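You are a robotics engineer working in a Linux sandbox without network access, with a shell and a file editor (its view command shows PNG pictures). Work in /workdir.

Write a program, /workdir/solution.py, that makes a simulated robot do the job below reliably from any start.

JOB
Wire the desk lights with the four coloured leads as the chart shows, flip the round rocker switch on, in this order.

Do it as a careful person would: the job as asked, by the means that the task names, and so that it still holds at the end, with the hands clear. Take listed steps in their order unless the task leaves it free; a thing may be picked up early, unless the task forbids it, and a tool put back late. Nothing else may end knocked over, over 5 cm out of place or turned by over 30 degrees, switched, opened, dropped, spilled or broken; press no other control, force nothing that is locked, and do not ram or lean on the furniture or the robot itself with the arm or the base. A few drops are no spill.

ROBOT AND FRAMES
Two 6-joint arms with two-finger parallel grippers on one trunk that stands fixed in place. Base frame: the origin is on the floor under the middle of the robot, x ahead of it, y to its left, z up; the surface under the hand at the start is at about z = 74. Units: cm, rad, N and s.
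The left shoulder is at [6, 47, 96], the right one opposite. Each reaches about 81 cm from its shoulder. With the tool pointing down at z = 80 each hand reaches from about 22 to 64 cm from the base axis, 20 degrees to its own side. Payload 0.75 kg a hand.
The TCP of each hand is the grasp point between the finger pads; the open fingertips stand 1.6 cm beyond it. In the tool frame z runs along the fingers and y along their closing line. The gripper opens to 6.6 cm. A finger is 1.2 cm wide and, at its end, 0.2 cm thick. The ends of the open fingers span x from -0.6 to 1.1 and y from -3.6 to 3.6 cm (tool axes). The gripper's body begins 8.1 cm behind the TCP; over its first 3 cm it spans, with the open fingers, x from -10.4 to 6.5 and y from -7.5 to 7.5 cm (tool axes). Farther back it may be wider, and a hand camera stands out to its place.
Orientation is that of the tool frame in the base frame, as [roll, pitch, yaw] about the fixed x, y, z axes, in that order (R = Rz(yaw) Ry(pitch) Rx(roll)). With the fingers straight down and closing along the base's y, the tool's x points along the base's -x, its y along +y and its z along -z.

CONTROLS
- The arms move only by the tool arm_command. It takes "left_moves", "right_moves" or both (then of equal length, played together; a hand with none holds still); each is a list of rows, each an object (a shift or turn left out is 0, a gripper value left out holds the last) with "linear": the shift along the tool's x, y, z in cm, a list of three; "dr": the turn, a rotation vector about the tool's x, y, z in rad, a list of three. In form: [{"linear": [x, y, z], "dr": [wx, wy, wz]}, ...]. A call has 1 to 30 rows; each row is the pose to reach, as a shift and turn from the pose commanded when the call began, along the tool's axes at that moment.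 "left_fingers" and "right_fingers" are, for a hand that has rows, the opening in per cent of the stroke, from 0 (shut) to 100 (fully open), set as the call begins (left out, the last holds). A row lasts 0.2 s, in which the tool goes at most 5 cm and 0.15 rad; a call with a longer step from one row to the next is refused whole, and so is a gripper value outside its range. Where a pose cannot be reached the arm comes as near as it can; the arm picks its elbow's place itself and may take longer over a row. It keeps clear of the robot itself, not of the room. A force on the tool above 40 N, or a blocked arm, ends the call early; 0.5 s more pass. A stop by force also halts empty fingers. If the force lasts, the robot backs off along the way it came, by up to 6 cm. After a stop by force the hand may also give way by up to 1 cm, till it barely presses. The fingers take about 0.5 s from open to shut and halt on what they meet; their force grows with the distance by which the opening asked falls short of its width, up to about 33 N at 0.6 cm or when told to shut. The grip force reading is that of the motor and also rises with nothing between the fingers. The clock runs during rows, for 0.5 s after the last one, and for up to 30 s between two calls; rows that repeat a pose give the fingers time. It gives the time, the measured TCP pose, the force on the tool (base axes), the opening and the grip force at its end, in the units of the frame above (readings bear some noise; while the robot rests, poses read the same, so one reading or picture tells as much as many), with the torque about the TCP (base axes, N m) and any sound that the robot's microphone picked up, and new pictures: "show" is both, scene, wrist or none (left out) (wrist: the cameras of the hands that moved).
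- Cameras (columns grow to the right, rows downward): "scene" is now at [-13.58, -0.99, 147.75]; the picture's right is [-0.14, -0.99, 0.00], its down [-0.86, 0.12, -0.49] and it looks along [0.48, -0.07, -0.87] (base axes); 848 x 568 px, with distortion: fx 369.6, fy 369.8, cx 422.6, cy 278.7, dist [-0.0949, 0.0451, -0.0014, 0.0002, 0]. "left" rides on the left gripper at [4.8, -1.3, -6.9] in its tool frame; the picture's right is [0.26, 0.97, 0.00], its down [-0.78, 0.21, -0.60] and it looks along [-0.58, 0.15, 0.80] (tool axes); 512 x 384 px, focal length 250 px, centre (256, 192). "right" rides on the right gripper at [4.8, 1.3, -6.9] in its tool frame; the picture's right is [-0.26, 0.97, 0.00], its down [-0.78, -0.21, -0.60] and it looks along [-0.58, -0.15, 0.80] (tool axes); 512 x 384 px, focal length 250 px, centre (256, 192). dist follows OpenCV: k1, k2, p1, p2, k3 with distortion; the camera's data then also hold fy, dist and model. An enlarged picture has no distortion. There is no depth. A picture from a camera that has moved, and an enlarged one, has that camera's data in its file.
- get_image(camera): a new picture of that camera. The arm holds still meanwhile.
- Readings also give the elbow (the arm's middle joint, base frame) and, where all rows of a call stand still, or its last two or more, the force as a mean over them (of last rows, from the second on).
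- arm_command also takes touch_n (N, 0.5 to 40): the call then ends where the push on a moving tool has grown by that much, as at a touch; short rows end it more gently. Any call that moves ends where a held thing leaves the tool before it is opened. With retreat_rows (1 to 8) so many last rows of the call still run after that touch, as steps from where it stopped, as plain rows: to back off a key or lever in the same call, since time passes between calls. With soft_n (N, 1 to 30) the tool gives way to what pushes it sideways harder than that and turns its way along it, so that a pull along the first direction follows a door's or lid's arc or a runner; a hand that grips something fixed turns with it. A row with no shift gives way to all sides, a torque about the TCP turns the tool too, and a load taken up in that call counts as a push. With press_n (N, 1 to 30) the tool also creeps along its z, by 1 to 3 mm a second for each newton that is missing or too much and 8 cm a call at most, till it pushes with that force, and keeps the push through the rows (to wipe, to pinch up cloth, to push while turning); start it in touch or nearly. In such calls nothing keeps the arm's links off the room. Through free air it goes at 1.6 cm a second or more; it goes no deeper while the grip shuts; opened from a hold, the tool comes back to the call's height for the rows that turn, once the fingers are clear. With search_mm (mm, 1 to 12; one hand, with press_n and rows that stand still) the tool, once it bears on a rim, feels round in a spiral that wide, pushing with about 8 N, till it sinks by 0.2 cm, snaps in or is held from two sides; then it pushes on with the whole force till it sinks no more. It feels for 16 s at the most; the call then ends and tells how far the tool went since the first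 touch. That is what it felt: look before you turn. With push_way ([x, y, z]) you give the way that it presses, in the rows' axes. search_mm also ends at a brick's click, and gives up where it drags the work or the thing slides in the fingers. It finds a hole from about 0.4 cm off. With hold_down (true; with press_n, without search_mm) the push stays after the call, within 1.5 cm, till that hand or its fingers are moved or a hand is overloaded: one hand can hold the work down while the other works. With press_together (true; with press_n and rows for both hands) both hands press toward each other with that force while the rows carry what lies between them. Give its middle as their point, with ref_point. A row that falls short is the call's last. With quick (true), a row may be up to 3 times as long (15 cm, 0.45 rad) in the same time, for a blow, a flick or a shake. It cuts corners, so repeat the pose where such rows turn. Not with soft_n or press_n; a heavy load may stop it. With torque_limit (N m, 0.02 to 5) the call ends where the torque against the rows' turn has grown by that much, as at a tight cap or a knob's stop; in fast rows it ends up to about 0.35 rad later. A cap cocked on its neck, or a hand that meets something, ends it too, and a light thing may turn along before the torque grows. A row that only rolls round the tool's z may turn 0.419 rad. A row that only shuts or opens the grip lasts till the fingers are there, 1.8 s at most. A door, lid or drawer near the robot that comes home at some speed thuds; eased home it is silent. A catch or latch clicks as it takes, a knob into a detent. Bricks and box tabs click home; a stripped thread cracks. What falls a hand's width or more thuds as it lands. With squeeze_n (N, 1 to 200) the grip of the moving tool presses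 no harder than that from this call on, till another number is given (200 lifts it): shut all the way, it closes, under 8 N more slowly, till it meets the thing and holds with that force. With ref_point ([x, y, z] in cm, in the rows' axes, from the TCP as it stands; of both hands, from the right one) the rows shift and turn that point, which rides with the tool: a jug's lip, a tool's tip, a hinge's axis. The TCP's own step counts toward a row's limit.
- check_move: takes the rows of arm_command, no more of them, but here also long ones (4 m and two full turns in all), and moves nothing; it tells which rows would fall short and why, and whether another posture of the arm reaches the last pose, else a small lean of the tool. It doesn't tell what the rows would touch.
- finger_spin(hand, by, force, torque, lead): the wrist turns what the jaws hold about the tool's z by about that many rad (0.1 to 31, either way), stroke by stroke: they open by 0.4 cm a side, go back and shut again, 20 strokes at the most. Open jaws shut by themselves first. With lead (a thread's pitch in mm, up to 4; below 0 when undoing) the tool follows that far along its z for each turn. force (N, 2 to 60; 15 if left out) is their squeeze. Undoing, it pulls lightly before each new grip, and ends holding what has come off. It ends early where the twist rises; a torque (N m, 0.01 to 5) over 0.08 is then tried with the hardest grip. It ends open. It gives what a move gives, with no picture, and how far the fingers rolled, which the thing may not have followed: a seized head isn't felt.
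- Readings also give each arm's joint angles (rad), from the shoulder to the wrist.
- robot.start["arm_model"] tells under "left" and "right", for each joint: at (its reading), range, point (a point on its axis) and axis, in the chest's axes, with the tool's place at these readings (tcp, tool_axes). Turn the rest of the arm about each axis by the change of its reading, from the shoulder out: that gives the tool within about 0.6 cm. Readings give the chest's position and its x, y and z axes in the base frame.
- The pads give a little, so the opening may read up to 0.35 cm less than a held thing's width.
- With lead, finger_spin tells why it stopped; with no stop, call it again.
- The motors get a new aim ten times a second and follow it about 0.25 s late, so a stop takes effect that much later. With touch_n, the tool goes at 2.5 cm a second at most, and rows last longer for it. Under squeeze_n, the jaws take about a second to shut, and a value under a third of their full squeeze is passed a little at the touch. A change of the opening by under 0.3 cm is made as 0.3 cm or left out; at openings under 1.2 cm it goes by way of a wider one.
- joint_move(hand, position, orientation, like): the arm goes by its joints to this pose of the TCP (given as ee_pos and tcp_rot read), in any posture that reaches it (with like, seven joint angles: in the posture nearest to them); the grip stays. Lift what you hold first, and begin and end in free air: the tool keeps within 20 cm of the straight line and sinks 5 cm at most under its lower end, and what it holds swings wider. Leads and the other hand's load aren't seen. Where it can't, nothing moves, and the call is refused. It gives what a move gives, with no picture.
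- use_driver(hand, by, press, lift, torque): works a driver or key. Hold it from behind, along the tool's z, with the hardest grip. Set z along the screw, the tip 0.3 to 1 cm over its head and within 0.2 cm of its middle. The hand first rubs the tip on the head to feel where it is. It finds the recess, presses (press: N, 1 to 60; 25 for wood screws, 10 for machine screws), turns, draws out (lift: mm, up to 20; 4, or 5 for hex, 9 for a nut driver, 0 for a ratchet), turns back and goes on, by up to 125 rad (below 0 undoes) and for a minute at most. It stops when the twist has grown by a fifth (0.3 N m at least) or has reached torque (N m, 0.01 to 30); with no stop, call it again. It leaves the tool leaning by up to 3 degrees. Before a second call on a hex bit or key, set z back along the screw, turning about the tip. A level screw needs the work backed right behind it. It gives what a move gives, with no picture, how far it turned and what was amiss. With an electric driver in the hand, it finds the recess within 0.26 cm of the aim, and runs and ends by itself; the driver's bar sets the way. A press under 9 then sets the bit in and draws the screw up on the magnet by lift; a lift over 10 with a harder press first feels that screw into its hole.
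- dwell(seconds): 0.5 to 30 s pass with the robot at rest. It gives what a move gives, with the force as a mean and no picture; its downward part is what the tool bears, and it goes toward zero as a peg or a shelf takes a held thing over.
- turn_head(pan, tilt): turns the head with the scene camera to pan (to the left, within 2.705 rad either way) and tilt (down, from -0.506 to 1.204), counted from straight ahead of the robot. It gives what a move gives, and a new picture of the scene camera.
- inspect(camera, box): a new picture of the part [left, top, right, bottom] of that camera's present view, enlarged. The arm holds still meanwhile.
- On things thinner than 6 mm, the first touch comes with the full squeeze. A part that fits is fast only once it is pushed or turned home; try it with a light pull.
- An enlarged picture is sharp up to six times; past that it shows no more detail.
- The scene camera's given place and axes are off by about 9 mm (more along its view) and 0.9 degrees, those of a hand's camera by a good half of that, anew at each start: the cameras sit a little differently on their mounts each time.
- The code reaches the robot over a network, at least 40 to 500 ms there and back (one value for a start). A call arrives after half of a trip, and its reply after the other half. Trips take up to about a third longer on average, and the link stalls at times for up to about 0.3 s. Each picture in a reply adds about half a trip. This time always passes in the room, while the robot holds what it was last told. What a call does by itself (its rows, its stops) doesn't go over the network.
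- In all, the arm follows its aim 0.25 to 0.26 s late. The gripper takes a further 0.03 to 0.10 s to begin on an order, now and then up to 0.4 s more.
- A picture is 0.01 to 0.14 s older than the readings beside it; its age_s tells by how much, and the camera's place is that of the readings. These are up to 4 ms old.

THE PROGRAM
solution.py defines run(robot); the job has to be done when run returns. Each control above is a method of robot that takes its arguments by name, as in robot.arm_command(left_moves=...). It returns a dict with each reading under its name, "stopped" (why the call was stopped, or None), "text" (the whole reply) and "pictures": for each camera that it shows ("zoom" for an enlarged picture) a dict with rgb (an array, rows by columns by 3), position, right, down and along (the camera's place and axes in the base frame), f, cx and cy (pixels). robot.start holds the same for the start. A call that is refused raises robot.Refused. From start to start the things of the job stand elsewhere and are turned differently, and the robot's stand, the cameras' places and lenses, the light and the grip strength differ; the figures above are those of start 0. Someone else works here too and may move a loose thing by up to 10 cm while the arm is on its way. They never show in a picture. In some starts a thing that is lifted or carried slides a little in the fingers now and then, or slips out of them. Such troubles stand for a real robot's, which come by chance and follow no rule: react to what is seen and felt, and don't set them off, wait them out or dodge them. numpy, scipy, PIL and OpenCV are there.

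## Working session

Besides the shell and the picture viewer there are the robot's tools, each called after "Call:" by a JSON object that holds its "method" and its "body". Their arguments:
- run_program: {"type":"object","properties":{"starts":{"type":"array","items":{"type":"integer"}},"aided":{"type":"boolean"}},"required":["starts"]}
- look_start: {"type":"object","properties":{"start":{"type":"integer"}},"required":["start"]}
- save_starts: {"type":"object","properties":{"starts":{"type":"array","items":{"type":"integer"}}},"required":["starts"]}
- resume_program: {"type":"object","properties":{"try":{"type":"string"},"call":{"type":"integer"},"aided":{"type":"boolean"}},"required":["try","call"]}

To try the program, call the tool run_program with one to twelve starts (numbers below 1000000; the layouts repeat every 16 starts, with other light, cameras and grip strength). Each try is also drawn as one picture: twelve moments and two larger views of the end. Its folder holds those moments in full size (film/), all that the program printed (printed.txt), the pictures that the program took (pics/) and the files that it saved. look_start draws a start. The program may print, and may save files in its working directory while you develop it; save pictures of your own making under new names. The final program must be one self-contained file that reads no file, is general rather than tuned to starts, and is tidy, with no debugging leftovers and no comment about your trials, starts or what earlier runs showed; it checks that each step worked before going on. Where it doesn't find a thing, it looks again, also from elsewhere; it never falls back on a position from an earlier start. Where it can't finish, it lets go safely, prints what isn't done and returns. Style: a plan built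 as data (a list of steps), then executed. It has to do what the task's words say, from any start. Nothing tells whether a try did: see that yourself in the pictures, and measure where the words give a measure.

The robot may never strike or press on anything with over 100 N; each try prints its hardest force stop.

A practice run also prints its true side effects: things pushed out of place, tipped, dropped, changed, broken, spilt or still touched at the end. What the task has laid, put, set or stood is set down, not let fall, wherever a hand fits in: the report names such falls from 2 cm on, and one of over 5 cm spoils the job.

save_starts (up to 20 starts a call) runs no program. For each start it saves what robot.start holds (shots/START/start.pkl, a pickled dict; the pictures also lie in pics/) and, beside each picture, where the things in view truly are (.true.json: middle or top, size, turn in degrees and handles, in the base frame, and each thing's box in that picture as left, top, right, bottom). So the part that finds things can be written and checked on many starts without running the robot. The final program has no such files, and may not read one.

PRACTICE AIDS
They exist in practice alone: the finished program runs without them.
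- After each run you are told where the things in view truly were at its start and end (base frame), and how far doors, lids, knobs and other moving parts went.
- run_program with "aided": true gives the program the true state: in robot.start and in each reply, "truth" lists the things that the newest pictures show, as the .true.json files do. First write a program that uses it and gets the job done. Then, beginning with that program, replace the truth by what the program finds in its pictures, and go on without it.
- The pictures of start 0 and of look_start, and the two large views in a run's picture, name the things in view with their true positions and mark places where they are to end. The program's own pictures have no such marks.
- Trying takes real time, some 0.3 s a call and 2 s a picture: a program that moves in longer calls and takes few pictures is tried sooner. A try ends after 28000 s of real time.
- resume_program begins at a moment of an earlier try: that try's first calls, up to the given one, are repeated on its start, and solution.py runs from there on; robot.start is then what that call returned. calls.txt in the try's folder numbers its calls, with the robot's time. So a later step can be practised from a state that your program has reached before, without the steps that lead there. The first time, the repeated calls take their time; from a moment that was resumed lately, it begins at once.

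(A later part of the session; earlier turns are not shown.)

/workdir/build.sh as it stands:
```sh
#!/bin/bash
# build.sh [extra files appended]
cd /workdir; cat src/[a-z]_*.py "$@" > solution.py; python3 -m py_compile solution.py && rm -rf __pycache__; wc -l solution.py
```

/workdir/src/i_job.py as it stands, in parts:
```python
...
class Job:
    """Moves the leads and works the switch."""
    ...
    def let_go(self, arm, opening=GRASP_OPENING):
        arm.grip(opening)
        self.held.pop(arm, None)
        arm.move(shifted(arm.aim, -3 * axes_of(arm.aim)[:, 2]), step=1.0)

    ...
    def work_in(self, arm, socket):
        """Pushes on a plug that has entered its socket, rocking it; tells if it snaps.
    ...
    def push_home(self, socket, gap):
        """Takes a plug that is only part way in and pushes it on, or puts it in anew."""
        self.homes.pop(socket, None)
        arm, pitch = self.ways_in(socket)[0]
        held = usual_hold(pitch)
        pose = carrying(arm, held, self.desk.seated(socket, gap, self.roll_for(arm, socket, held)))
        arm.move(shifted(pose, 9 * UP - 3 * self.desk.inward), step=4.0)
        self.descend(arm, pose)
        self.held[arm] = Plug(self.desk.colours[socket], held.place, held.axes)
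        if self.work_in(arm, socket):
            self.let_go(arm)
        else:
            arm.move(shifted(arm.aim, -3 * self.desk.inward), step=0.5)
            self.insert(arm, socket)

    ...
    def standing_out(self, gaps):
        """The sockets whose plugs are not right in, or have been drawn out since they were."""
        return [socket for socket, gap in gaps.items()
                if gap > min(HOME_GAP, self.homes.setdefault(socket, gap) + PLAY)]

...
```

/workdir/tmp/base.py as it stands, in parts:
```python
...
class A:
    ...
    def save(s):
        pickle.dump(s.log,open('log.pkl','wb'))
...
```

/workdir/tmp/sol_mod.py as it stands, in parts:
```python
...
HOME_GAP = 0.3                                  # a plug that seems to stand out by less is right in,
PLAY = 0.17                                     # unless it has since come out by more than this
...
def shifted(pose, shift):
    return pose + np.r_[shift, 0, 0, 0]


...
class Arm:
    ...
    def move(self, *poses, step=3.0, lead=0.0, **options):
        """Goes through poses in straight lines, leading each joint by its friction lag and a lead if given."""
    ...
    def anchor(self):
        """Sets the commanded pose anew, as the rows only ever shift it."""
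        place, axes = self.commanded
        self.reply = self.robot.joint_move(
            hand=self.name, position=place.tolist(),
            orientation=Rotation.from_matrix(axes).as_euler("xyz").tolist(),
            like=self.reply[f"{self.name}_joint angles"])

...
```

Call:
{"method": "resume_program", "body": {"try": "026_start104", "call": 240, "aided": false}}

```text
start 104: the program ran to its end; ended at 844 s after 249 calls; force stops 1, the hardest at 40 N; side effects: none; picture: runs/028_start104/film.png
truly, at the start (base frame, cm): blue lead middle [29.2, -3.3, 74.5]; blue plug middle [42.6, -3.5, 74.7], turned -101.0 degrees; blue plug middle [40.0, -9.1, 74.7], turned -108.0 degrees; red lead middle [30.4, 7.3, 74.3]; red plug middle [42.4, 12.2, 74.7], turned -85.0 degrees; red plug middle [42.8, 5.8, 74.7], turned -85.0 degrees; green lead middle [29.8, -16.6, 74.3]; green plug middle [42.5, -17.4, 74.7], turned -108.0 degrees; green plug middle [40.6, -23.4, 74.7], turned -108.0 degrees; yellow lead middle [31.1, 21.4, 74.4]; yellow plug middle [43.6, 23.9, 74.7], turned -91.0 degrees; yellow plug middle [43.5, 17.8, 74.7], turned -94.0 degrees; round rocker switch middle [51.8, 1.5, 79.0], turned to -10.0 degrees (shut -10.0, open 10.0); wiring chart middle [65.1, 6.5, 87.3], turned -90.0 degrees
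truly, at the end (base frame, cm): blue lead middle [34.2, 32.1, 76.6]; blue plug middle [46.4, 23.8, 76.4], turned -90.0 degrees; blue plug middle [46.4, 37.0, 76.4], turned 91.0 degrees; red lead middle [45.0, -22.0, 76.3]; red plug middle [46.4, -32.0, 76.5], turned -90.0 degrees; red plug middle [46.5, -1.7, 76.5], turned -90.0 degrees; green lead middle [35.1, -0.9, 74.9]; green plug middle [46.5, 14.2, 76.4], turned -90.0 degrees; green plug middle [46.5, -15.5, 76.4], turned -91.0 degrees; yellow lead middle [34.2, 10.1, 76.7]; yellow plug middle [46.5, 4.7, 76.4], turned 90.0 degrees; yellow plug middle [46.5, 19.0, 76.4], turned -90.0 degrees; round rocker switch middle [51.8, 1.4, 79.0], turned to 10.0 degrees (shut -10.0, open 10.0); hinge tub middle [59.5, 60.0, 77.4], turned -90.0 degrees; try square middle [67.6, 43.6, 74.7], turned -85.0 degrees
truly, parts that move: round rocker switch turns from -10 (shut) to 10 (open) degrees: -10 at the start, -10 to 10 on the way, 10 at the end
Trying to wire the red lead: the red plug sits askew in the fingers
Trying to wire the red lead: stopped in row 3 (right hand): the held thing left the tool; the commanded pose is now the measured one
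The lights are wired and switched on.
real 739
```

```bash
cd /workdir && awk '/calibrate/{f=1} f' runs/028_start104/log.txt | grep -vE "yielding" | cut -c1-220 | sed -n 1,50p
```

```text
[57]   calibrate -> {'right': 210, 'left': 430, 'scene': 203}
[68]   survey ->  gaps {5: 0.23, 7: -0.35}
[68] push_home 5 0.23
[74]   grip -> 0 width 1.29 miss [0.12 0.03 0.01]
[85]   push -> False [5.9, 9.5, -2.5] tip [47.27 -1.88 76.37]
   [call 86] heard: pop
[86] insert right 5
Trying to wire the red lead: the red plug sits askew in the fingers
[89] lay_down right <red [37.95 -1.83 74.85] 0 fit 0.00>
[93]   grip -> 4.8 width 4.79 miss [0.21 0.06 0.09]
[100]   survey -> <red [36.99 -3.19 74.85] 50 fit 0.91> gaps {7: -0.09}
[100] push_home 7 -0.09
[106]   grip -> 0 width 1.29 miss [-0.13 -0.04 -0.02]
[117]   push -> False [-7.2, -1.2, 11.4] tip [ 46.7  -32.23  76.36]
[118] insert right 7
   [call 119] STOP stopped in row 3 (right hand): the held thing left the tool; the commanded pose is now the measured one
Trying to wire the red lead: stopped in row 3 (right hand): the held thing left the tool; the commanded pose is now the measured one
[120]   grip -> 2.4 width 2.41 miss [ 0.06 -0.01  0.02]
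[127]   survey -> <red [36.99 -3.42 74.85] 50 fit 0.91> gaps {7: -0.09}
[127] pick right <red [36.99 -3.42 74.85] 50 fit 0.91> 0.35
[129]   landing_for -> <red [36.97 -3.43 74.84] 48 fit 0.96> (0, np.float64(0.0), False)
[134]   grip -> 0 width 1.29 miss [-0.04 -0.1   0.03]
[135] insert right 5
[138]   measure_hold -> [ 0.07 -0.    1.2 ] pitch 21.0
[142] seek 4 miss [-0.06  0.    0.04] pose [-1. 21.  0.]
   [call 143] STOP stopped in row 5 (right hand): it sank and bears again, or is held from two sides; the commanded pose is now the measured one
[143]   seek -> False went [0.51, -0.12, 0.1] pose [ 0. 18. -3.] t 537.1
   [call 145] heard: snap
[146]   push -> True [3.2, 5.0, -11.0] tip [46.4  -1.9  76.72]
[147]   grip -> 2.4 width 2.38 miss [-0.29 -0.26 -1.12]
[154]   survey ->  gaps {5: -0.15, 7: -0.28}
[157]   survey -> <yellow [43.68 17.74 74.85] -10 fit 0.89> <yellow [43.74 23.81 74.91] 0 fit 0.66> gaps {}
[157] pick left <yellow [43.68 17.74 74.85] -10 fit 0.89> 0.35
[159]   landing_for -> <yellow [43.66 17.72 74.88] -7 fit 0.95> (0, np.float64(0.0), False)
[164]   grip -> 0 width 1.29 miss [0.06 0.01 0.05]
[165] hoist left over [34.65 19.68] tail [41.45 -3.22]
[168] insert left 2
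[172]   measure_hold -> [-0.08  0.    1.15] pitch 21.1
[176] seek 4 miss [-0.04  0.06 -0.06] pose [-1. 21.  0.]
   [call 177] STOP stopped in row 5 (left hand): it sank and bears again, or is held from two sides; the commanded pose is now the measured one
[177]   seek -> False went [0.61, 0.01, 0.13] pose [-0. 19.  2.] t 618.9
   [call 179] heard: snap
[180]   push -> True [-2.7, 2.6, -7.5] tip [46.6  18.74 76.72]
[181]   grip -> 2.4 width 2.38 miss [ 0.    0.06 -0.  ]
[188]   survey -> <yellow [37.94 -1.84 74.85] -50 fit 0.89> gaps {2: -0.11}
[188] pick left <yellow [37.94 -1.84 74.85] -50 fit 0.89> 0.35
[190]   landing_for -> <yellow [37.95 -1.85 74.85] -49 fit 0.96> (0, np.float64(0.0), False)
[195]   grip -> 0 width 1.29 miss [ 0.02  0.3  -0.11]
[196] insert left 4
[199]   measure_hold -> [-0.09  0.    1.18] pitch 16.5
```

View /workdir/runs/028_start104/film.png

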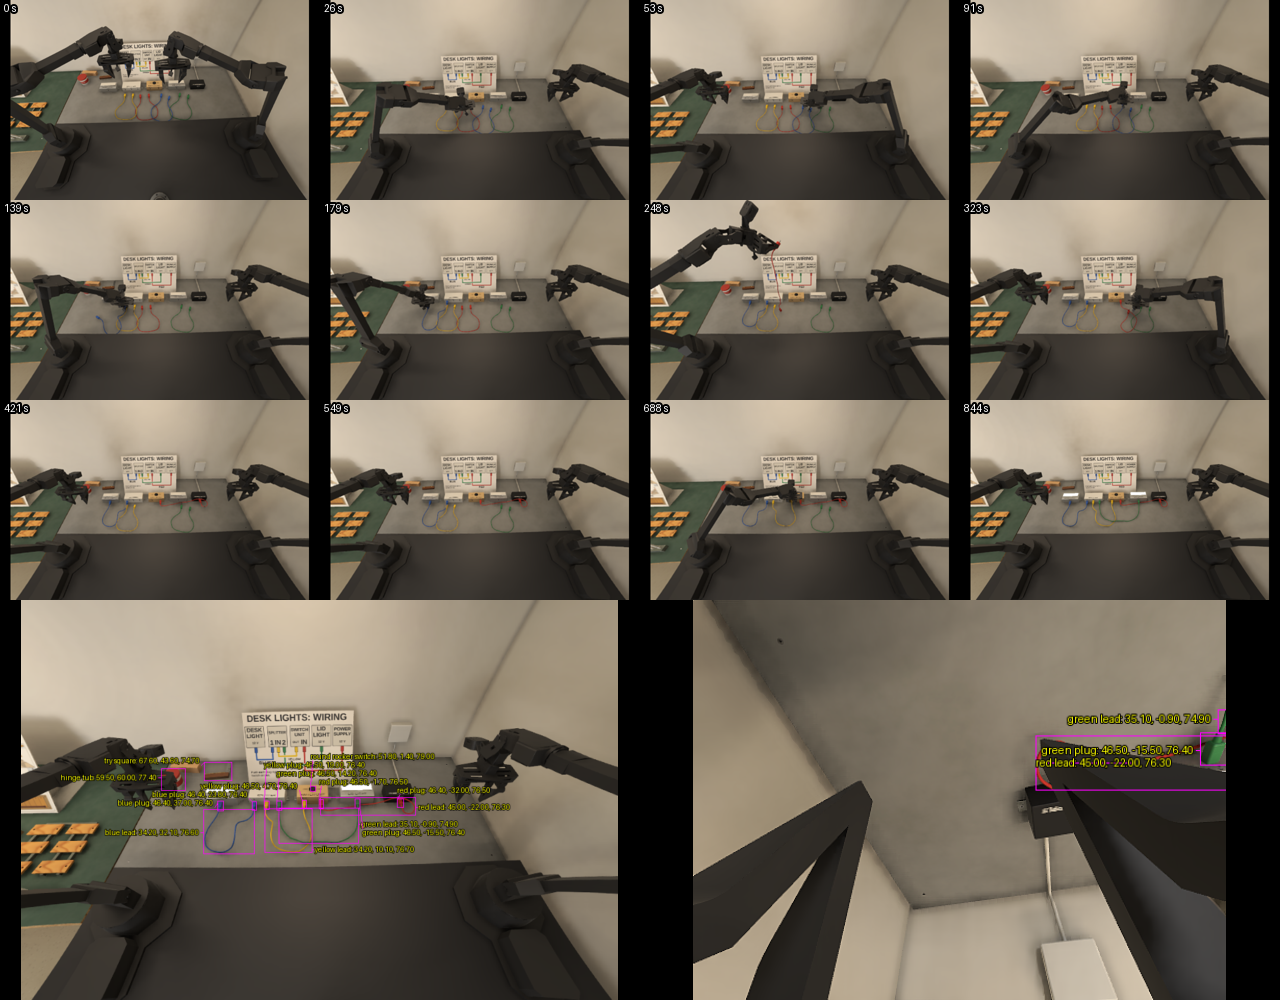

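```bash
cd /workdir && python - <<'E'
p='src/i_job.py'; s=open(p).read()
old='''        if self.work_in(arm, socket):
            self.let_go(arm)
        else:
            arm.move(shifted(arm.aim, -3 * self.desk.inward), step=0.5)
'''
new='''        if self.work_in(arm, socket) or gap < HOME_GAP:     # one that was nearly home goes back without a snap
            self.let_go(arm)
        else:
            arm.move(shifted(arm.aim, -3 * self.desk.inward), step=0.5)
'''
assert old in s; s=s.replace(old,new)
old="if gap > min(HOME_GAP, self.homes.setdefault(socket, gap) + PLAY)]"
new="if gap > np.clip(self.homes.setdefault(socket, gap) + PLAY, HOME_GAP / 3, HOME_GAP)]"
assert old in s; s=s.replace(old,new)
open(p,'w').write(s)
E
cat > tmp/reseat.py <<'E'
REPLAY = ('027_start104', 57)
def _order(s, attempt):
    s.order = ('red',); s.homes[5] = -0.02
    for arm in s.arms: arm.anchor()
Job.choose_order = _order
_wiring = wiring
def wiring(job): return _wiring(job)[:1]
E
./build.sh tmp/dev.py tmp/trace.py tmp/reseat.py
```

```text
1692 solution.py
```

Call:
{"method": "resume_program", "body": {"try": "026_start104", "call": 240, "aided": false}}

```text
start 104: the program ran to its end; ended at 453 s after 31 calls; force stops 1, the hardest at 40 N; side effects: none; picture: runs/029_start104/film.png
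truly, at the start (base frame, cm): blue lead middle [29.2, -3.3, 74.5]; blue plug middle [42.6, -3.5, 74.7], turned -101.0 degrees; blue plug middle [40.0, -9.1, 74.7], turned -108.0 degrees; red lead middle [30.4, 7.3, 74.3]; red plug middle [42.4, 12.2, 74.7], turned -85.0 degrees; red plug middle [42.8, 5.8, 74.7], turned -85.0 degrees; green lead middle [29.8, -16.6, 74.3]; green plug middle [42.5, -17.4, 74.7], turned -108.0 degrees; green plug middle [40.6, -23.4, 74.7], turned -108.0 degrees; yellow lead middle [31.1, 21.4, 74.4]; yellow plug middle [43.6, 23.9, 74.7], turned -91.0 degrees; yellow plug middle [43.5, 17.8, 74.7], turned -94.0 degrees; round rocker switch middle [51.8, 1.5, 79.0], turned to -10.0 degrees (shut -10.0, open 10.0); wiring chart middle [65.1, 6.5, 87.3], turned -90.0 degrees
truly, at the end (base frame, cm): blue lead middle [34.1, 32.1, 76.5]; blue plug middle [46.4, 23.8, 76.3], turned -89.0 degrees; blue plug middle [46.4, 37.0, 76.4], turned 91.0 degrees; red lead middle [45.0, -22.1, 76.4]; red plug middle [46.5, -32.1, 76.5], turned -89.0 degrees; red plug middle [46.5, -1.7, 76.4], turned -90.0 degrees; green lead middle [29.8, -16.6, 74.3]; green plug middle [42.5, -17.3, 74.7], turned -106.0 degrees; green plug middle [40.6, -23.4, 74.7], turned -108.0 degrees; yellow lead middle [31.1, 21.6, 74.3]; yellow plug middle [43.6, 23.9, 74.7], turned -91.0 degrees; yellow plug middle [43.5, 17.9, 74.7], turned -97.0 degrees; round rocker switch middle [51.8, 1.5, 79.0], turned to -10.0 degrees (shut -10.0, open 10.0); hinge tub middle [59.5, 60.0, 77.4], turned -90.0 degrees; try square middle [67.6, 43.6, 74.7], turned -85.0 degrees
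truly, parts that move: round rocker switch turns from -10 (shut) to 10 (open) degrees: -10 at the start, -10 to -10 on the way, -10 at the end
The lights are wired and switched on.
real 43
```

```bash
cd /workdir && d=$(ls -d runs/*_start104 | tail -1); echo $d; awk '/calibrate/{f=1} f' $d/log.txt | grep -vE "yielding" | cut -c1-220 | sed -n 1,30p
```

```text
runs/029_start104
[57]   calibrate -> {'right': 210, 'left': 430, 'scene': 203}
[68]   survey ->  gaps {5: 0.22, 7: -0.35}
[68] push_home 5 0.22
[74]   grip -> 0 width 1.29 miss [-0.05 -0.02 -0.06]
   [call 80] STOP stopped in row 3 (right hand): the force on the tool passed its limit at 40 N (the readings are from after the stop); the commanded pose is now the measured one
The push ended early: stopped in row 3 (right hand): the force on the tool passed its limit at 40 N (the readings are from after the stop); the commanded pose is now the measured one
[80]   push -> False [-0.8, -2.1, 0.7] tip [46.86 -1.82 76.54]
[81]   grip -> 2.4 width 2.38 miss [0.01 0.03 0.16]
[88]   survey ->  gaps {5: -0.13, 7: -0.35}
The lights are wired and switched on.
```

```bash
cd /workdir && ./build.sh && rm -rf tmp/src_v6 && cp -r src tmp/src_v6 && cp solution.py tmp/final_candidate_v6.py && grep -cE "open\(|truth|imwrite|pickle|REPLAY|_wrap" solution.py; awk 'length>120' solution.py | wc -l; diff tmp/final_candidate_v5.py solution.py; python - <<'E'
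import glob
from PIL import Image
fs=sorted(glob.glob('/workdir/runs/026_start111/pics/*_zoom.png'))
ims=[Image.open(f).convert('RGB') for f in fs[-6:-3]]
s=Image.new('RGB',(1680,378))
for i,im in enumerate(ims): s.paste(im.resize((560,378)),(i*560,0))
s.save('/workdir/tmp/s111.png')
E
```

```text
1607 solution.py
0
0
56c56,57
< HOME_GAP = 0.3                                  # a plug that seems to stand out by less is right in
---
> HOME_GAP = 0.3                                  # a plug that seems to stand out by less is right in,
> PLAY = 0.17                                     # unless it has since come out by more than this
882c883
<     """How far behind a plug's middle and how high the fingers come down, and whether a cable lies over it."""
---
>     """How far behind a plug's middle and how high the fingers come down, and whether a cable may lie over it."""
887a889,890
>     crossed = all((busy & view.region(plug.box((0, 3), (0.8 * side, 1.5 * side), (0, 0.9)))).sum() > 0.08 * scale ** 2
>                   for side in (1, -1))
895c898
<     return back, 0.35 * ((load(back) > 0.1) != attempt % 2), covered
---
>     return back, 0.35 * ((load(back) > 0.1) != attempt % 2), covered or crossed
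1131a1135
>         self.homes = {}     # for each socket, the gap at which its plug was seen when it had just snapped in
1367a1372
>         self.homes.pop(socket, None)
1379a1385
>         self.homes.pop(socket, None)
1386c1392
<         if self.work_in(arm, socket):
---
>         if self.work_in(arm, socket) or gap < HOME_GAP:     # one that was nearly home goes back without a snap
1445a1452,1456
>     def standing_out(self, gaps):
>         """The sockets whose plugs are not right in, or have been drawn out since they were."""
>         return [socket for socket, gap in gaps.items()
>                 if gap > np.clip(self.homes.setdefault(socket, gap) + PLAY, HOME_GAP / 3, HOME_GAP)]
> 
1451c1462
<             proud = [socket for socket, gap in survey.gaps.items() if gap > HOME_GAP]
---
>             proud = self.standing_out(survey.gaps)
1474c1485
<             if gaps.get(socket, math.inf) > HOME_GAP:
---
>             if socket not in gaps or socket in self.standing_out(gaps):
```

View /workdir/tmp/s111.png

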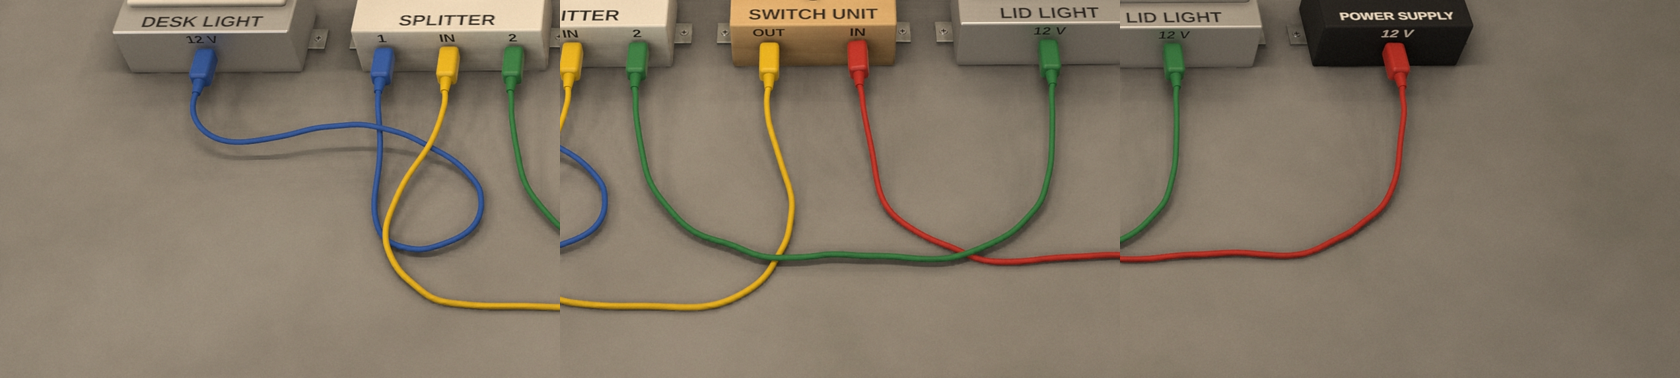

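Call:
{"method": "run_program", "body": {"starts": [112,113,114,115,116,118,120,122,123,124,126,127], "aided": false}}

```text
start 112: the program ran to its end; ended at 630 s after 328 calls; force stops 0; side effects: none; picture: runs/030_start112/film.png
truly, at the start (base frame, cm): blue lead middle [29.4, -4.5, 74.3]; blue plug middle [41.8, -1.4, 74.7], turned -92.0 degrees; blue plug middle [41.8, -7.9, 74.7], turned -91.0 degrees; red lead middle [30.3, 8.9, 74.3]; red plug middle [41.3, 15.6, 74.7], turned -73.0 degrees; red plug middle [43.1, 9.4, 74.7], turned -73.0 degrees; green lead middle [27.5, -23.7, 74.3]; green plug middle [40.2, -24.6, 74.7], turned -108.0 degrees; green plug middle [38.2, -30.7, 74.7], turned -108.0 degrees; yellow lead middle [29.9, 36.5, 74.3]; yellow plug middle [41.9, 32.4, 74.7], turned -123.0 degrees; yellow plug middle [38.4, 27.0, 74.7], turned -123.0 degrees; round rocker switch middle [51.8, 1.5, 79.0], turned to -10.0 degrees (shut -10.0, open 10.0); wiring chart middle [65.2, -1.4, 87.3], turned -91.0 degrees
truly, at the end (base frame, cm): blue lead middle [33.9, 31.2, 74.8]; blue plug middle [46.5, 37.0, 76.4], turned -90.0 degrees; blue plug middle [46.4, 23.8, 76.4], turned -91.0 degrees; red lead middle [39.1, -18.6, 74.9]; red plug middle [46.4, -32.0, 76.4], turned -91.0 degrees; red plug middle [46.5, -1.8, 76.4], turned -89.0 degrees; green lead middle [35.1, -1.0, 75.0]; green plug middle [46.4, 14.2, 76.5], turned -90.0 degrees; green plug middle [46.4, -15.5, 76.4], turned -90.0 degrees; yellow lead middle [34.0, 12.5, 74.9]; yellow plug middle [46.5, 19.0, 76.4], turned -90.0 degrees; yellow plug middle [46.5, 4.7, 76.5], turned -90.0 degrees; round rocker switch middle [51.8, 1.4, 79.0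], turned to 10.0 degrees (shut -10.0, open 10.0); hinge tub middle [59.5, 60.0, 77.4], turned -90.0 degrees; try square middle [67.6, 43.6, 74.7], turned -85.0 degrees
truly, parts that move: round rocker switch turns from -10 (shut) to 10 (open) degrees: -10 at the start, -10 to 10 on the way, 10 at the end
The lights are wired and switched on.

start 113: the program ran to its end; ended at 756 s after 395 calls; force stops 0; side effects: none; picture: runs/030_start113/film.png
truly, at the start (base frame, cm): blue lead middle [34.2, -19.9, 74.3]; blue plug middle [44.0, -12.3, 74.8], turned -64.0 degrees; blue plug middle [46.9, -17.1, 74.7], turned -65.0 degrees; red lead middle [34.4, -7.3, 74.3]; red plug middle [44.4, 0.9, 74.7], turned -67.0 degrees; red plug middle [46.8, -4.9, 74.7], turned -68.0 degrees; green lead middle [30.8, -38.7, 74.3]; green plug middle [40.8, -30.8, 74.7], turned -66.0 degrees; green plug middle [43.4, -36.7, 74.7], turned -66.0 degrees; yellow lead middle [30.6, 21.2, 74.3]; yellow plug middle [43.2, 23.2, 74.7], turned -96.0 degrees; yellow plug middle [42.6, 16.8, 74.7], turned -96.0 degrees; round rocker switch middle [56.8, -8.5, 79.0], turned to -10.0 degrees (shut -10.0, open 10.0); wiring chart middle [70.1, -3.5, 87.3], turned -90.0 degrees
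truly, at the end (base frame, cm): blue lead middle [39.2, 21.8, 74.8]; blue plug middle [51.4, 27.0, 76.4], turned -90.0 degrees; blue plug middle [51.5, 13.8, 76.5], turned -90.0 degrees; red lead middle [40.3, -28.7, 75.7]; red plug middle [51.5, -11.8, 76.4], turned -87.0 degrees; red plug middle [51.4, -42.0, 76.4], turned -91.0 degrees; green lead middle [39.9, -10.6, 75.3]; green plug middle [51.4, 4.2, 76.5], turned -90.0 degrees; green plug middle [51.4, -25.5, 76.4], turned -91.0 degrees; yellow lead middle [41.2, -2.5, 76.7]; yellow plug middle [51.5, -5.3, 76.4], turned 90.0 degrees; yellow plug middle [51.5, 9.0, 76.4], turned -90.0 degrees; round rocker switch middle [56.8, -8.6, 79.0], turned to 10.0 degrees (shut -10.0, open 10.0); baluster middle [17.5, 73.7, 79.2], turned -90.0 degrees; baluster middle [17.5, 77.7, 79.2], turned -90.0 degrees; hinge tub middle [64.5, 50.0, 77.4], turned -90.0 degrees
truly, parts that move: round rocker switch turns from -10 (shut) to 10 (open) degrees: -10 at the start, -10 to 10 on the way, 10 at the end
Trying to wire the green lead: the green plug sits askew in the fingers
The lights are wired and switched on.

start 114: the program ran to its end; ended at 718 s after 365 calls; force stops 2, the hardest at 43 N; side effects: none; picture: runs/030_start114/film.png
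truly, at the start (base frame, cm): blue lead middle [31.7, -11.9, 74.3]; blue plug middle [44.3, -9.7, 74.7], turned -95.0 degrees; blue plug middle [43.8, -16.1, 74.7], turned -95.0 degrees; red lead middle [29.3, 8.0, 74.3]; red plug middle [42.1, 7.9, 74.7], turned -105.0 degrees; red plug middle [40.4, 1.7, 74.7], turned -105.0 degrees; green lead middle [28.6, -36.9, 74.3]; green plug middle [39.8, -30.7, 74.7], turned -76.0 degrees; green plug middle [41.3, -36.9, 74.7], turned -76.0 degrees; yellow lead middle [32.2, 34.3, 74.3]; yellow plug middle [44.4, 30.8, 74.7], turned -120.0 degrees; yellow plug middle [41.2, 25.3, 74.7], turned -120.0 degrees; round rocker switch middle [56.8, -3.5, 79.0], turned to -10.0 degrees (shut -10.0, open 10.0); wiring chart middle [70.1, 1.5, 87.3], turned -90.0 degrees
truly, at the end (base frame, cm): blue lead middle [39.0, 26.5, 75.1]; blue plug middle [51.4, 18.8, 76.3], turned 90.0 degrees; blue plug middle [51.5, 32.0, 76.3], turned 90.0 degrees; red lead middle [40.7, -24.0, 75.3]; red plug middle [51.4, -37.0, 76.4], turned 89.0 degrees; red plug middle [51.4, -6.7, 76.3], turned -90.0 degrees; green lead middle [39.8, -4.9, 75.3]; green plug middle [51.4, 9.1, 76.4], turned -89.0 degrees; green plug middle [51.4, -20.4, 76.4], turned -92.0 degrees; yellow lead middle [38.9, 7.4, 75.0]; yellow plug middle [51.4, 14.0, 76.4], turned -89.0 degrees; yellow plug middle [51.5, -0.3, 76.5], turned -90.0 degrees; round rocker switch middle [56.8, -3.6, 79.0], turned to 10.0 degrees (shut -10.0, open 10.0); hinge tub middle [64.5, 55.0, 77.4], turned -90.0 degrees
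truly, parts that move: round rocker switch turns from -10 (shut) to 10 (open) degrees: -10 at the start, -10 to 10 on the way, 10 at the end
The push ended early: stopped in row 3 (right hand): the force on the tool passed its limit at 43 N (the readings are from after the stop); the commanded pose is now the measured one
The lights are wired and switched on.

start 115: the program ran to its end; ended at 624 s after 321 calls; force stops 0; side effects: none; picture: runs/030_start115/film.png
truly, at the start (base frame, cm): blue lead middle [28.5, -5.5, 74.3]; blue plug middle [41.3, -4.6, 74.7], turned -101.0 degrees; blue plug middle [40.1, -10.9, 74.7], turned -101.0 degrees; red lead middle [29.8, 6.5, 74.3]; red plug middle [38.9, 15.5, 74.7], turned -60.0 degrees; red plug middle [42.1, 9.9, 74.7], turned -59.0 degrees; green lead middle [26.5, -24.8, 74.3]; green plug middle [38.3, -19.8, 74.7], turned -82.0 degrees; green plug middle [39.2, -26.1, 74.7], turned -82.0 degrees; yellow lead middle [25.9, 31.1, 74.3]; yellow plug middle [38.7, 31.1, 74.7], turned -104.0 degrees; yellow plug middle [37.1, 24.9, 74.7], turned -104.0 degrees; round rocker switch middle [51.8, 1.6, 79.0], turned to -10.0 degrees (shut -10.0, open 10.0); wiring chart middle [65.1, 6.5, 87.3], turned -90.0 degrees
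truly, at the end (base frame, cm): blue lead middle [34.3, 32.4, 76.5]; blue plug middle [46.5, 23.8, 76.4], turned -90.0 degrees; blue plug middle [46.4, 37.0, 76.4], turned 91.0 degrees; red lead middle [35.3, -17.3, 75.1]; red plug middle [46.5, -32.0, 76.4], turned 89.0 degrees; red plug middle [46.5, -1.8, 76.4], turned 91.0 degrees; green lead middle [36.6, 1.3, 76.4]; green plug middle [46.5, -15.5, 76.5], turned -90.0 degrees; green plug middle [46.5, 14.2, 76.4], turned -90.0 degrees; yellow lead middle [38.1, 12.2, 74.8]; yellow plug middle [46.4, 19.0, 76.4], turned -89.0 degrees; yellow plug middle [46.4, 4.7, 76.4], turned -90.0 degrees; round rocker switch middle [51.8, 1.4, 79.0], turned to 10.0 degrees (shut -10.0, open 10.0); hinge tub middle [59.5, 60.0, 77.4], turned -90.0 degrees; try square middle [67.6, 43.6, 74.7], turned -85.0 degrees
truly, parts that move: round rocker switch turns from -10 (shut) to 10 (open) degrees: -10 at the start, -10 to 10 on the way, 10 at the end
The lights are wired and switched on.

start 116: the program ran to its end; ended at 808 s after 382 calls; force stops 0; side effects: none; picture: runs/030_start116/film.png
truly, at the start (base frame, cm): blue lead middle [33.6, -22.4, 74.3]; blue plug middle [42.3, -12.9, 74.7], turned -57.0 degrees; blue plug middle [45.7, -18.3, 74.7], turned -57.0 degrees; red lead middle [33.0, 7.0, 74.3]; red plug middle [45.7, 6.5, 74.7], turned -105.0 degrees; red plug middle [44.0, 0.3, 74.7], turned -106.0 degrees; green lead middle [27.2, -30.1, 74.3]; green plug middle [38.0, -22.7, 74.7], turned -68.0 degrees; green plug middle [39.8, -28.8, 74.7], turned -71.0 degrees; yellow lead middle [27.4, 17.7, 74.3]; yellow plug middle [39.9, 21.6, 74.7], turned -87.0 degrees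; yellow plug middle [39.5, 15.0, 74.7], turned -82.0 degrees; round rocker switch middle [56.8, -3.4, 79.0], turned to -10.0 degrees (shut -10.0, open 10.0)
truly, at the end (base frame, cm): blue lead middle [39.0, 25.5, 75.2]; blue plug middle [51.5, 18.8, 76.5], turned 89.0 degrees; blue plug middle [51.5, 32.0, 76.4], turned 90.0 degrees; red lead middle [41.2, -24.4, 75.3]; red plug middle [51.4, -37.0, 76.4], turned 89.0 degrees; red plug middle [51.5, -6.7, 76.4], turned -90.0 degrees; green lead middle [41.0, -3.2, 75.5]; green plug middle [51.5, -20.5, 76.3], turned -90.0 degrees; green plug middle [51.4, 9.2, 76.4], turned 90.0 degrees; yellow lead middle [39.2, 5.0, 76.8]; yellow plug middle [51.5, -0.3, 76.5], turned 90.0 degrees; yellow plug middle [51.4, 14.0, 76.4], turned -90.0 degrees; round rocker switch middle [56.8, -3.6, 79.0], turned to 10.0 degrees (shut -10.0, open 10.0); baluster middle [17.5, 78.7, 79.2], turned -90.0 degrees; hinge tub middle [64.5, 55.0, 77.4], turned -90.0 degrees; baluster middle [17.5, 82.7, 79.2], turned -90.0 degrees
truly, parts that move: round rocker switch turns from -10 (shut) to 10 (open) degrees: -10 at the start, -10 to 10 on the way, 10 at the end
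The lights are wired and switched on.

start 118: the program ran to its end; ended at 667 s after 330 calls; force stops 0; side effects: none; picture: runs/030_start118/film.png
truly, at the start (base frame, cm): blue lead middle [29.0, -6.3, 74.4]; blue plug middle [42.0, -5.5, 74.7], turned -97.0 degrees; blue plug middle [40.5, -12.2, 74.7], turned -108.0 degrees; red lead middle [29.1, 19.8, 74.3]; red plug middle [41.6, 17.1, 74.7], turned -116.0 degrees; red plug middle [38.8, 11.4, 74.7], turned -116.0 degrees; green lead middle [28.7, -17.5, 74.3]; green plug middle [41.5, -18.2, 74.7], turned -108.0 degrees; green plug middle [39.5, -24.3, 74.7], turned -107.0 degrees; yellow lead middle [27.5, 36.9, 74.3]; yellow plug middle [39.8, 33.6, 74.7], turned -119.0 degrees; yellow plug middle [36.7, 28.0, 74.7], turned -119.0 degrees; round rocker switch middle [51.8, 1.6, 79.0], turned to -10.0 degrees (shut -10.0, open 10.0); wiring chart middle [64.8, 4.9, 87.3], turned -90.0 degrees
truly, at the end (base frame, cm): blue lead middle [34.4, 33.2, 76.5]; blue plug middle [46.4, 23.8, 76.4], turned -90.0 degrees; blue plug middle [46.5, 37.0, 76.4], turned 90.0 degrees; red lead middle [36.7, -17.8, 76.1]; red plug middle [46.5, -1.8, 76.4], turned -88.0 degrees; red plug middle [46.5, -32.0, 76.5], turned 89.0 degrees; green lead middle [36.0, 1.8, 75.5]; green plug middle [46.5, -15.5, 76.4], turned -90.0 degrees; green plug middle [46.4, 14.2, 76.4], turned 90.0 degrees; yellow lead middle [34.0, 12.6, 74.9]; yellow plug middle [46.4, 19.0, 76.4], turned -90.0 degrees; yellow plug middle [46.5, 4.7, 76.4], turned -90.0 degrees; round rocker switch middle [51.8, 1.4, 79.0], turned to 10.0 degrees (shut -10.0, open 10.0); hinge tub middle [59.5, 60.0, 77.4],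 turned -90.0 degrees; try square middle [67.6, 43.6, 74.7], turned -85.0 degrees
truly, parts that move: round rocker switch turns from -10 (shut) to 10 (open) degrees: -10 at the start, -10 to 10 on the way, 10 at the end
The lights are wired and switched on.

start 120: the program ran to its end; ended at 649 s after 353 calls; force stops 0; side effects: none; picture: runs/030_start120/film.png
truly, at the start (base frame, cm): blue lead middle [29.2, -3.3, 74.5]; blue plug middle [42.6, -3.5, 74.7], turned -101.0 degrees; blue plug middle [40.0, -9.1, 74.7], turned -108.0 degrees; red lead middle [30.4, 7.3, 74.3]; red plug middle [42.4, 12.2, 74.7], turned -85.0 degrees; red plug middle [42.8, 5.8, 74.7], turned -85.0 degrees; green lead middle [29.8, -16.5, 74.3]; green plug middle [42.5, -17.3, 74.7], turned -108.0 degrees; green plug middle [40.6, -23.4, 74.7], turned -108.0 degrees; yellow lead middle [31.1, 21.4, 74.4]; yellow plug middle [43.6, 23.9, 74.7], turned -91.0 degrees; yellow plug middle [43.5, 17.8, 74.7], turned -94.0 degrees; round rocker switch middle [51.8, 1.6, 79.0], turned to -10.0 degrees (shut -10.0, open 10.0); wiring chart middle [65.1, 6.5, 87.3], turned -90.0 degrees; try square middle [67.6, 43.6, 74.7], turned -85.0 degrees
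truly, at the end (base frame, cm): blue lead middle [33.8, 30.4, 74.9]; blue plug middle [46.4, 37.0, 76.4], turned -90.0 degrees; blue plug middle [46.4, 23.8, 76.5], turned -90.0 degrees; red lead middle [37.0, -18.0, 77.0]; red plug middle [46.5, -32.0, 76.4], turned -91.0 degrees; red plug middle [46.5, -1.7, 76.4], turned -89.0 degrees; green lead middle [35.1, -0.9, 75.0]; green plug middle [46.4, 14.2, 76.4], turned -90.0 degrees; green plug middle [46.5, -15.5, 76.4], turned -91.0 degrees; yellow lead middle [34.4, 9.8, 76.6]; yellow plug middle [46.5, 4.7, 76.4], turned 90.0 degrees; yellow plug middle [46.4, 19.0, 76.4], turned -90.0 degrees; round rocker switch middle [51.8, 1.4, 79.0], turned to 10.0 degrees (shut -10.0, open 10.0); hinge tub middle [59.5, 60.0, 77.4], turned -90.0 degrees; try square middle [67.6, 43.6, 74.7], turned -85.0 degrees
truly, parts that move: round rocker switch turns from -10 (shut) to 10 (open) degrees: -10 at the start, -10 to 10 on the way, 10 at the end
Trying to wire the blue lead: the fingers did not close on the blue plug alone
The lights are wired and switched on.

start 122: the program ran to its end; ended at 1642 s after 893 calls; force stops 1, the hardest at 40 N; side effects: none; picture: runs/030_start122/film.png
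truly, at the start (base frame, cm): blue lead middle [27.5, -4.1, 74.3]; blue plug middle [37.9, 3.3, 74.7], turned -69.0 degrees; blue plug middle [40.2, -2.7, 74.7], turned -69.0 degrees; red lead middle [30.8, 4.0, 74.6]; red plug middle [40.1, 14.0, 74.7], turned -56.0 degrees; red plug middle [43.7, 8.6, 74.7], turned -56.0 degrees; green lead middle [29.0, -32.1, 74.3]; green plug middle [39.1, -24.3, 74.7], turned -67.0 degrees; green plug middle [41.6, -30.2, 74.7], turned -67.0 degrees; yellow lead middle [26.1, 21.9, 74.3]; yellow plug middle [37.3, 28.1, 74.7], turned -75.0 degrees; yellow plug middle [38.9, 21.9, 74.7], turned -75.0 degrees; round rocker switch middle [51.8, 1.6, 79.0], turned to -10.0 degrees (shut -10.0, open 10.0); wiring chart middle [65.2, 3.0, 87.3], turned -89.0 degrees
truly, at the end (base frame, cm): blue lead middle [36.8, 27.0, 76.7]; blue plug middle [46.5, 23.8, 76.4], turned -90.0 degrees; blue plug middle [46.4, 37.0, 76.4], turned -89.0 degrees; red lead middle [28.5, -11.8, 76.0]; red plug middle [26.1, -31.7, 74.7], turned -2.0 degrees; red plug middle [46.5, -1.7, 76.4], turned -90.0 degrees; green lead middle [35.9, 1.7, 75.7]; green plug middle [46.5, -15.5, 76.4], turned -91.0 degrees; green plug middle [46.4, 14.2, 76.5], turned 90.0 degrees; yellow lead middle [34.5, 20.1, 76.3]; yellow plug middle [35.5, 24.8, 76.1], turned -8.0 degrees; yellow plug middle [30.6, 19.4, 76.3], turned -12.0 degrees; round rocker switch middle [51.8, 1.6, 79.0], turned to -10.0 degrees (shut -10.0, open 10.0); hinge tub middle [59.5, 60.0, 77.4], turned -90.0 degrees; try square middle [67.6, 43.6, 74.7], turned -85.0 degrees
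truly, parts that move: round rocker switch turns from -10 (shut) to 10 (open) degrees: -10 at the start, -10 to -10 on the way, -10 at the end
he red lead: the fingers missed the red cable
Trying to wire the red lead: the fingers missed the red cable
Trying to wire the yellow lead: stopped in row 12 (left hand): the force on the tool passed its limit at 40 N (the readings are from after the stop); the commanded pose is now the measured one
Trying to wire the yellow lead: the yellow plug sits askew in the fingers
Trying to wire the yellow lead: stopped in row 26 (left hand): the force on the tool changed by as much as was asked; the commanded pose now lies on the row's line, as far along as the tool got
Trying to wire the yellow lead: the yellow plug sits askew in the fingers
Trying to wire the yellow lead: the yellow plug is not where it was seen
Trying to wire the yellow lead: stopped in row 28 (left hand): the force on the tool changed by as much as was asked; the commanded pose now lies on the row's line, as far along as the tool got
Trying to wire the yellow lead: stopped in row 14 (left hand): the force on the tool changed by as much as was asked; the commanded pose now lies on the row's line, as far along as the tool got
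Trying to wire the yellow lead: the fingers missed the yellow cable
Trying to wire the yellow lead: stopped in row 14 (left hand): the force on the tool changed by as much as was asked; the commanded pose now lies on the row's line, as far along as the tool got
Trying to wire the yellow lead: the yellow plug is not where it was seen
Trying to wire the green lead: the plug did not snap in
Trying to have all the plugs right in: the plug of socket 1 was not right in
Trying to have all the plugs right in: stopped in row 13 (left hand): the force on the tool changed by as much as was asked; the commanded pose now lies on the row's line, as far along as the tool got
Trying to have all the plugs right in: stopped in row 14 (left hand): the force on the tool changed by as much as was asked; the commanded pose now lies on the row's line, as far along as the tool got
Trying to have all the plugs right in: the plug of socket 2 was not right in
Trying to have all the plugs right in: the yellow plug does not lie as it seemed
Trying to have all the plugs right in: the yellow plug does not lie as it seemed
Trying to have all the plugs right in: the yellow plug is not where it was seen
Trying to have all the plugs right in: the yellow plug is not where it was seen
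Not done: wire the red lead; wire the yellow lead; have all the plugs right in; flip the rocker switch on; take the hands away

start 123: the program ran to its end; ended at 599 s after 337 calls; force stops 1, the hardest at 40 N; side effects: none; picture: runs/030_start123/film.png
truly, at the start (base frame, cm): blue lead middle [28.4, -1.2, 74.4]; blue plug middle [41.3, -2.2, 74.7], turned -109.0 degrees; blue plug middle [39.1, -8.2, 74.7], turned -110.0 degrees; red lead middle [29.2, 12.4, 74.3]; red plug middle [41.9, 14.2, 74.7], turned -96.0 degrees; red plug middle [41.2, 7.8, 74.7], turned -96.0 degrees; green lead middle [32.4, -25.4, 74.3]; green plug middle [44.3, -20.9, 74.7], turned -84.0 degrees; green plug middle [45.0, -27.3, 74.7], turned -84.0 degrees; yellow lead middle [31.7, 42.8, 74.3]; yellow plug middle [43.7, 38.3, 74.7], turned -125.0 degrees; yellow plug middle [40.1, 33.1, 74.7], turned -125.0 degrees; round rocker switch middle [56.8, 1.5, 79.0], turned to -10.0 degrees (shut -10.0, open 10.0); wiring chart middle [70.2, 6.2, 87.3], turned -90.0 degrees
truly, at the end (base frame, cm): blue lead middle [38.8, 30.9, 74.9]; blue plug middle [51.4, 37.0, 76.4], turned -90.0 degrees; blue plug middle [51.4, 23.8, 76.4], turned -90.0 degrees; red lead middle [40.2, -17.4, 74.8]; red plug middle [51.5, -1.8, 76.3], turned -89.0 degrees; red plug middle [51.5, -32.0, 76.4], turned -91.0 degrees; green lead middle [40.8, 1.7, 75.5]; green plug middle [51.4, -15.5, 76.5], turned -90.0 degrees; green plug middle [51.4, 14.2, 76.3], turned 90.0 degrees; yellow lead middle [39.2, 9.6, 76.5]; yellow plug middle [51.5, 4.7, 76.4], turned 90.0 degrees; yellow plug middle [51.4, 19.0, 76.4], turned -90.0 degrees; round rocker switch middle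 [56.8, 1.4, 79.0], turned to 10.0 degrees (shut -10.0, open 10.0); hinge tub middle [64.5, 60.0, 77.4], turned -90.0 degrees
truly, parts that move: round rocker switch turns from -10 (shut) to 10 (open) degrees: -10 at the start, -10 to 10 on the way, 10 at the end
The push ended early: stopped in row 4 (left hand): the force on the tool passed its limit at 40 N (the readings are from after the stop); the commanded pose is now the measured one
The lights are wired and switched on.

start 124: the program ran to its end; ended at 696 s after 374 calls; force stops 0; side effects: none; picture: runs/030_start124/film.png
truly, at the start (base frame, cm): blue lead middle [31.3, -19.4, 74.3]; blue plug middle [39.3, -9.4, 74.7], turned -52.0 degrees; blue plug middle [43.1, -14.5, 74.7], turned -53.0 degrees; red lead middle [26.6, 20.4, 74.4]; red plug middle [38.0, 15.8, 74.7], turned -126.0 degrees; red plug middle [35.9, 11.5, 74.7], turned -123.0 degrees; green lead middle [31.3, -16.0, 74.4]; green plug middle [43.3, -20.0, 74.8], turned -121.0 degrees; green plug middle [40.2, -25.5, 74.7], turned -130.0 degrees; yellow lead middle [26.7, 19.6, 74.4]; yellow plug middle [35.5, 28.7, 74.7], turned -58.0 degrees; yellow plug middle [38.9, 23.3, 74.7], turned -55.0 degrees; round rocker switch middle [51.8, 1.6, 79.0], turned to -10.0 degrees (shut -10.0, open 10.0); wiring chart middle [65.1, 6.5, 87.3], turned -90.0 degrees; try square middle [67.6, 43.6, 74.7], turned -85.0 degrees
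truly, at the end (base frame, cm): blue lead middle [33.8, 28.8, 75.9]; blue plug middle [46.4, 23.8, 76.3], turned 89.0 degrees; blue plug middle [46.5, 37.0, 76.4], turned -90.0 degrees; red lead middle [35.3, -16.9, 74.8]; red plug middle [46.5, -1.7, 76.4], turned -90.0 degrees; red plug middle [46.4, -32.0, 76.4], turned -91.0 degrees; green lead middle [35.1, -0.9, 75.1]; green plug middle [46.4, 14.2, 76.5], turned -90.0 degrees; green plug middle [46.5, -15.5, 76.4], turned -91.0 degrees; yellow lead middle [33.9, 12.5, 74.9]; yellow plug middle [46.5, 19.0, 76.3], turned -90.0 degrees; yellow plug middle [46.4, 4.7, 76.3], turned -89.0 degrees; round rocker switch middle [51.8, 1.4, 79.0], turned to 10.0 degrees (shut -10.0, open 10.0); hinge tub middle [59.5, 60.0, 77.4], turned -90.0 degrees; try square middle [67.6, 43.6, 74.7], turned -85.0 degrees
truly, parts that move: round rocker switch turns from -10 (shut) to 10 (open) degrees: -10 at the start, -10 to 10 on the way, 10 at the end
Trying to wire the blue lead: the fingers did not close on the blue plug alone
The lights are wired and switched on.

start 126: the program ran to its end; ended at 742 s after 397 calls; force stops 1, the hardest at 40 N; side effects: none; picture: runs/030_start126/film.png
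truly, at the start (base frame, cm): blue lead middle [33.8, -16.0, 74.3]; blue plug middle [43.5, -11.1, 74.7], turned -72.0 degrees; blue plug middle [46.6, -11.5, 74.7], turned -67.0 degrees; red lead middle [34.4, 1.8, 74.3]; red plug middle [46.0, 7.2, 74.7], turned -79.0 degrees; red plug middle [47.3, 1.1, 74.7], turned -83.0 degrees; green lead middle [32.4, -37.7, 74.3]; green plug middle [42.3, -29.7, 74.7], turned -65.0 degrees; green plug middle [45.0, -35.5, 74.7], turned -65.0 degrees; yellow lead middle [29.5, 27.7, 74.3]; yellow plug middle [42.0, 25.3, 74.7], turned -115.0 degrees; yellow plug middle [39.3, 19.5, 74.7], turned -115.0 degrees; round rocker switch middle [56.8, -8.5, 79.0], turned to -10.0 degrees (shut -10.0, open 10.0); wiring chart middle [70.1, -3.5, 87.3], turned -90.0 degrees
truly, at the end (base frame, cm): blue lead middle [39.0, 21.2, 74.8]; blue plug middle [51.5, 27.0, 76.4], turned -90.0 degrees; blue plug middle [51.5, 13.8, 76.4], turned -91.0 degrees; red lead middle [40.7, -29.0, 75.1]; red plug middle [51.4, -42.0, 76.4], turned 89.0 degrees; red plug middle [51.5, -11.7, 76.4], turned -90.0 degrees; green lead middle [40.1, -11.1, 75.4]; green plug middle [51.4, 4.2, 76.5], turned -89.0 degrees; green plug middle [51.5, -25.5, 76.4], turned -91.0 degrees; yellow lead middle [39.0, 2.8, 74.9]; yellow plug middle [51.5, 9.0, 76.4], turned -90.0 degrees; yellow plug middle [51.5, -5.3, 76.4], turned -91.0 degrees; round rocker switch middle [56.8, -8.6, 79.0], turned to 10.0 degrees (shut -10.0, open 10.0); baluster middle [17.5, 73.7, 79.2], turned -90.0 degrees; hinge tub middle [64.5, 50.0, 77.4], turned -90.0 degrees; baluster middle [17.5, 77.7, 79.2], turned -90.0 degrees
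truly, parts that move: round rocker switch turns from -10 (shut) to 10 (open) degrees: -10 at the start, -10 to 10 on the way, 10 at the end
Trying to wire the blue lead: the blue plug sits askew in the fingers
The push ended early: stopped in row 2 (left hand): the force on the tool passed its limit at 40 N (the readings are from after the stop); the commanded pose is now the measured one
The lights are wired and switched on.

start 127: the program ran to its end; ended at 971 s after 449 calls; force stops 0; side effects: none; picture: runs/030_start127/film.png
truly, at the start (base frame, cm): blue lead middle [35.2, 6.5, 74.3]; blue plug middle [47.9, 5.3, 74.7], turned -109.0 degrees; blue plug middle [45.8, -0.7, 74.7], turned -109.0 degrees; red lead middle [35.3, 16.3, 74.5]; red plug middle [48.1, 18.1, 74.8], turned -97.0 degrees; red plug middle [47.0, 11.8, 74.7], turned -97.0 degrees; green lead middle [25.6, -29.0, 74.2]; green plug middle [38.1, -26.6, 74.7], turned -94.0 degrees; green plug middle [37.7, -33.0, 74.7], turned -94.0 degrees; yellow lead middle [34.9, 23.0, 74.4]; yellow plug middle [44.8, 31.4, 74.7], turned -67.0 degrees; yellow plug middle [47.3, 25.5, 74.7], turned -67.0 degrees; round rocker switch middle [56.8, 1.6, 79.0], turned to -10.0 degrees (shut -10.0, open 10.0); wiring chart middle [69.7, 5.5, 87.3], turned -90.0 degrees
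truly, at the end (base frame, cm): blue lead middle [41.3, 28.6, 75.2]; blue plug middle [51.5, 23.8, 76.5], turned -90.0 degrees; blue plug middle [51.5, 37.0, 76.4], turned -89.0 degrees; red lead middle [40.5, -17.2, 74.8]; red plug middle [51.5, -1.7, 76.4], turned -90.0 degrees; red plug middle [51.4, -32.0, 76.4], turned -91.0 degrees; green lead middle [40.1, -1.7, 75.1]; green plug middle [51.4, 14.2, 76.5], turned -26.0 degrees; green plug middle [51.5, -15.5, 76.4], turned -90.0 degrees; yellow lead middle [39.2, 10.4, 76.8]; yellow plug middle [51.5, 4.7, 76.5], turned 90.0 degrees; yellow plug middle [51.5, 19.0, 76.4], turned -90.0 degrees; round rocker switch middle [56.8, 1.4, 79.0], turned to 10.0 degrees (shut -10.0, open 10.0); hinge tub middle [64.5, 60.0, 77.4], turned -90.0 degrees
truly, parts that move: round rocker switch turns from -10 (shut) to 10 (open) degrees: -10 at the start, -10 to 10 on the way, 10 at the end
Trying to wire the blue lead: the blue plug sits askew in the fingers
Trying to wire the blue lead: the blue plug sits askew in the fingers
Trying to wire the red lead: the red plug does not lie as it seemed
Trying to wire the red lead: the red plug does not lie as it seemed
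Trying to wire the red lead: the red plug does not lie as it seemed
Trying to wire the red lead: the red plug does not lie as it seemed
The lights are wired and switched on.
```

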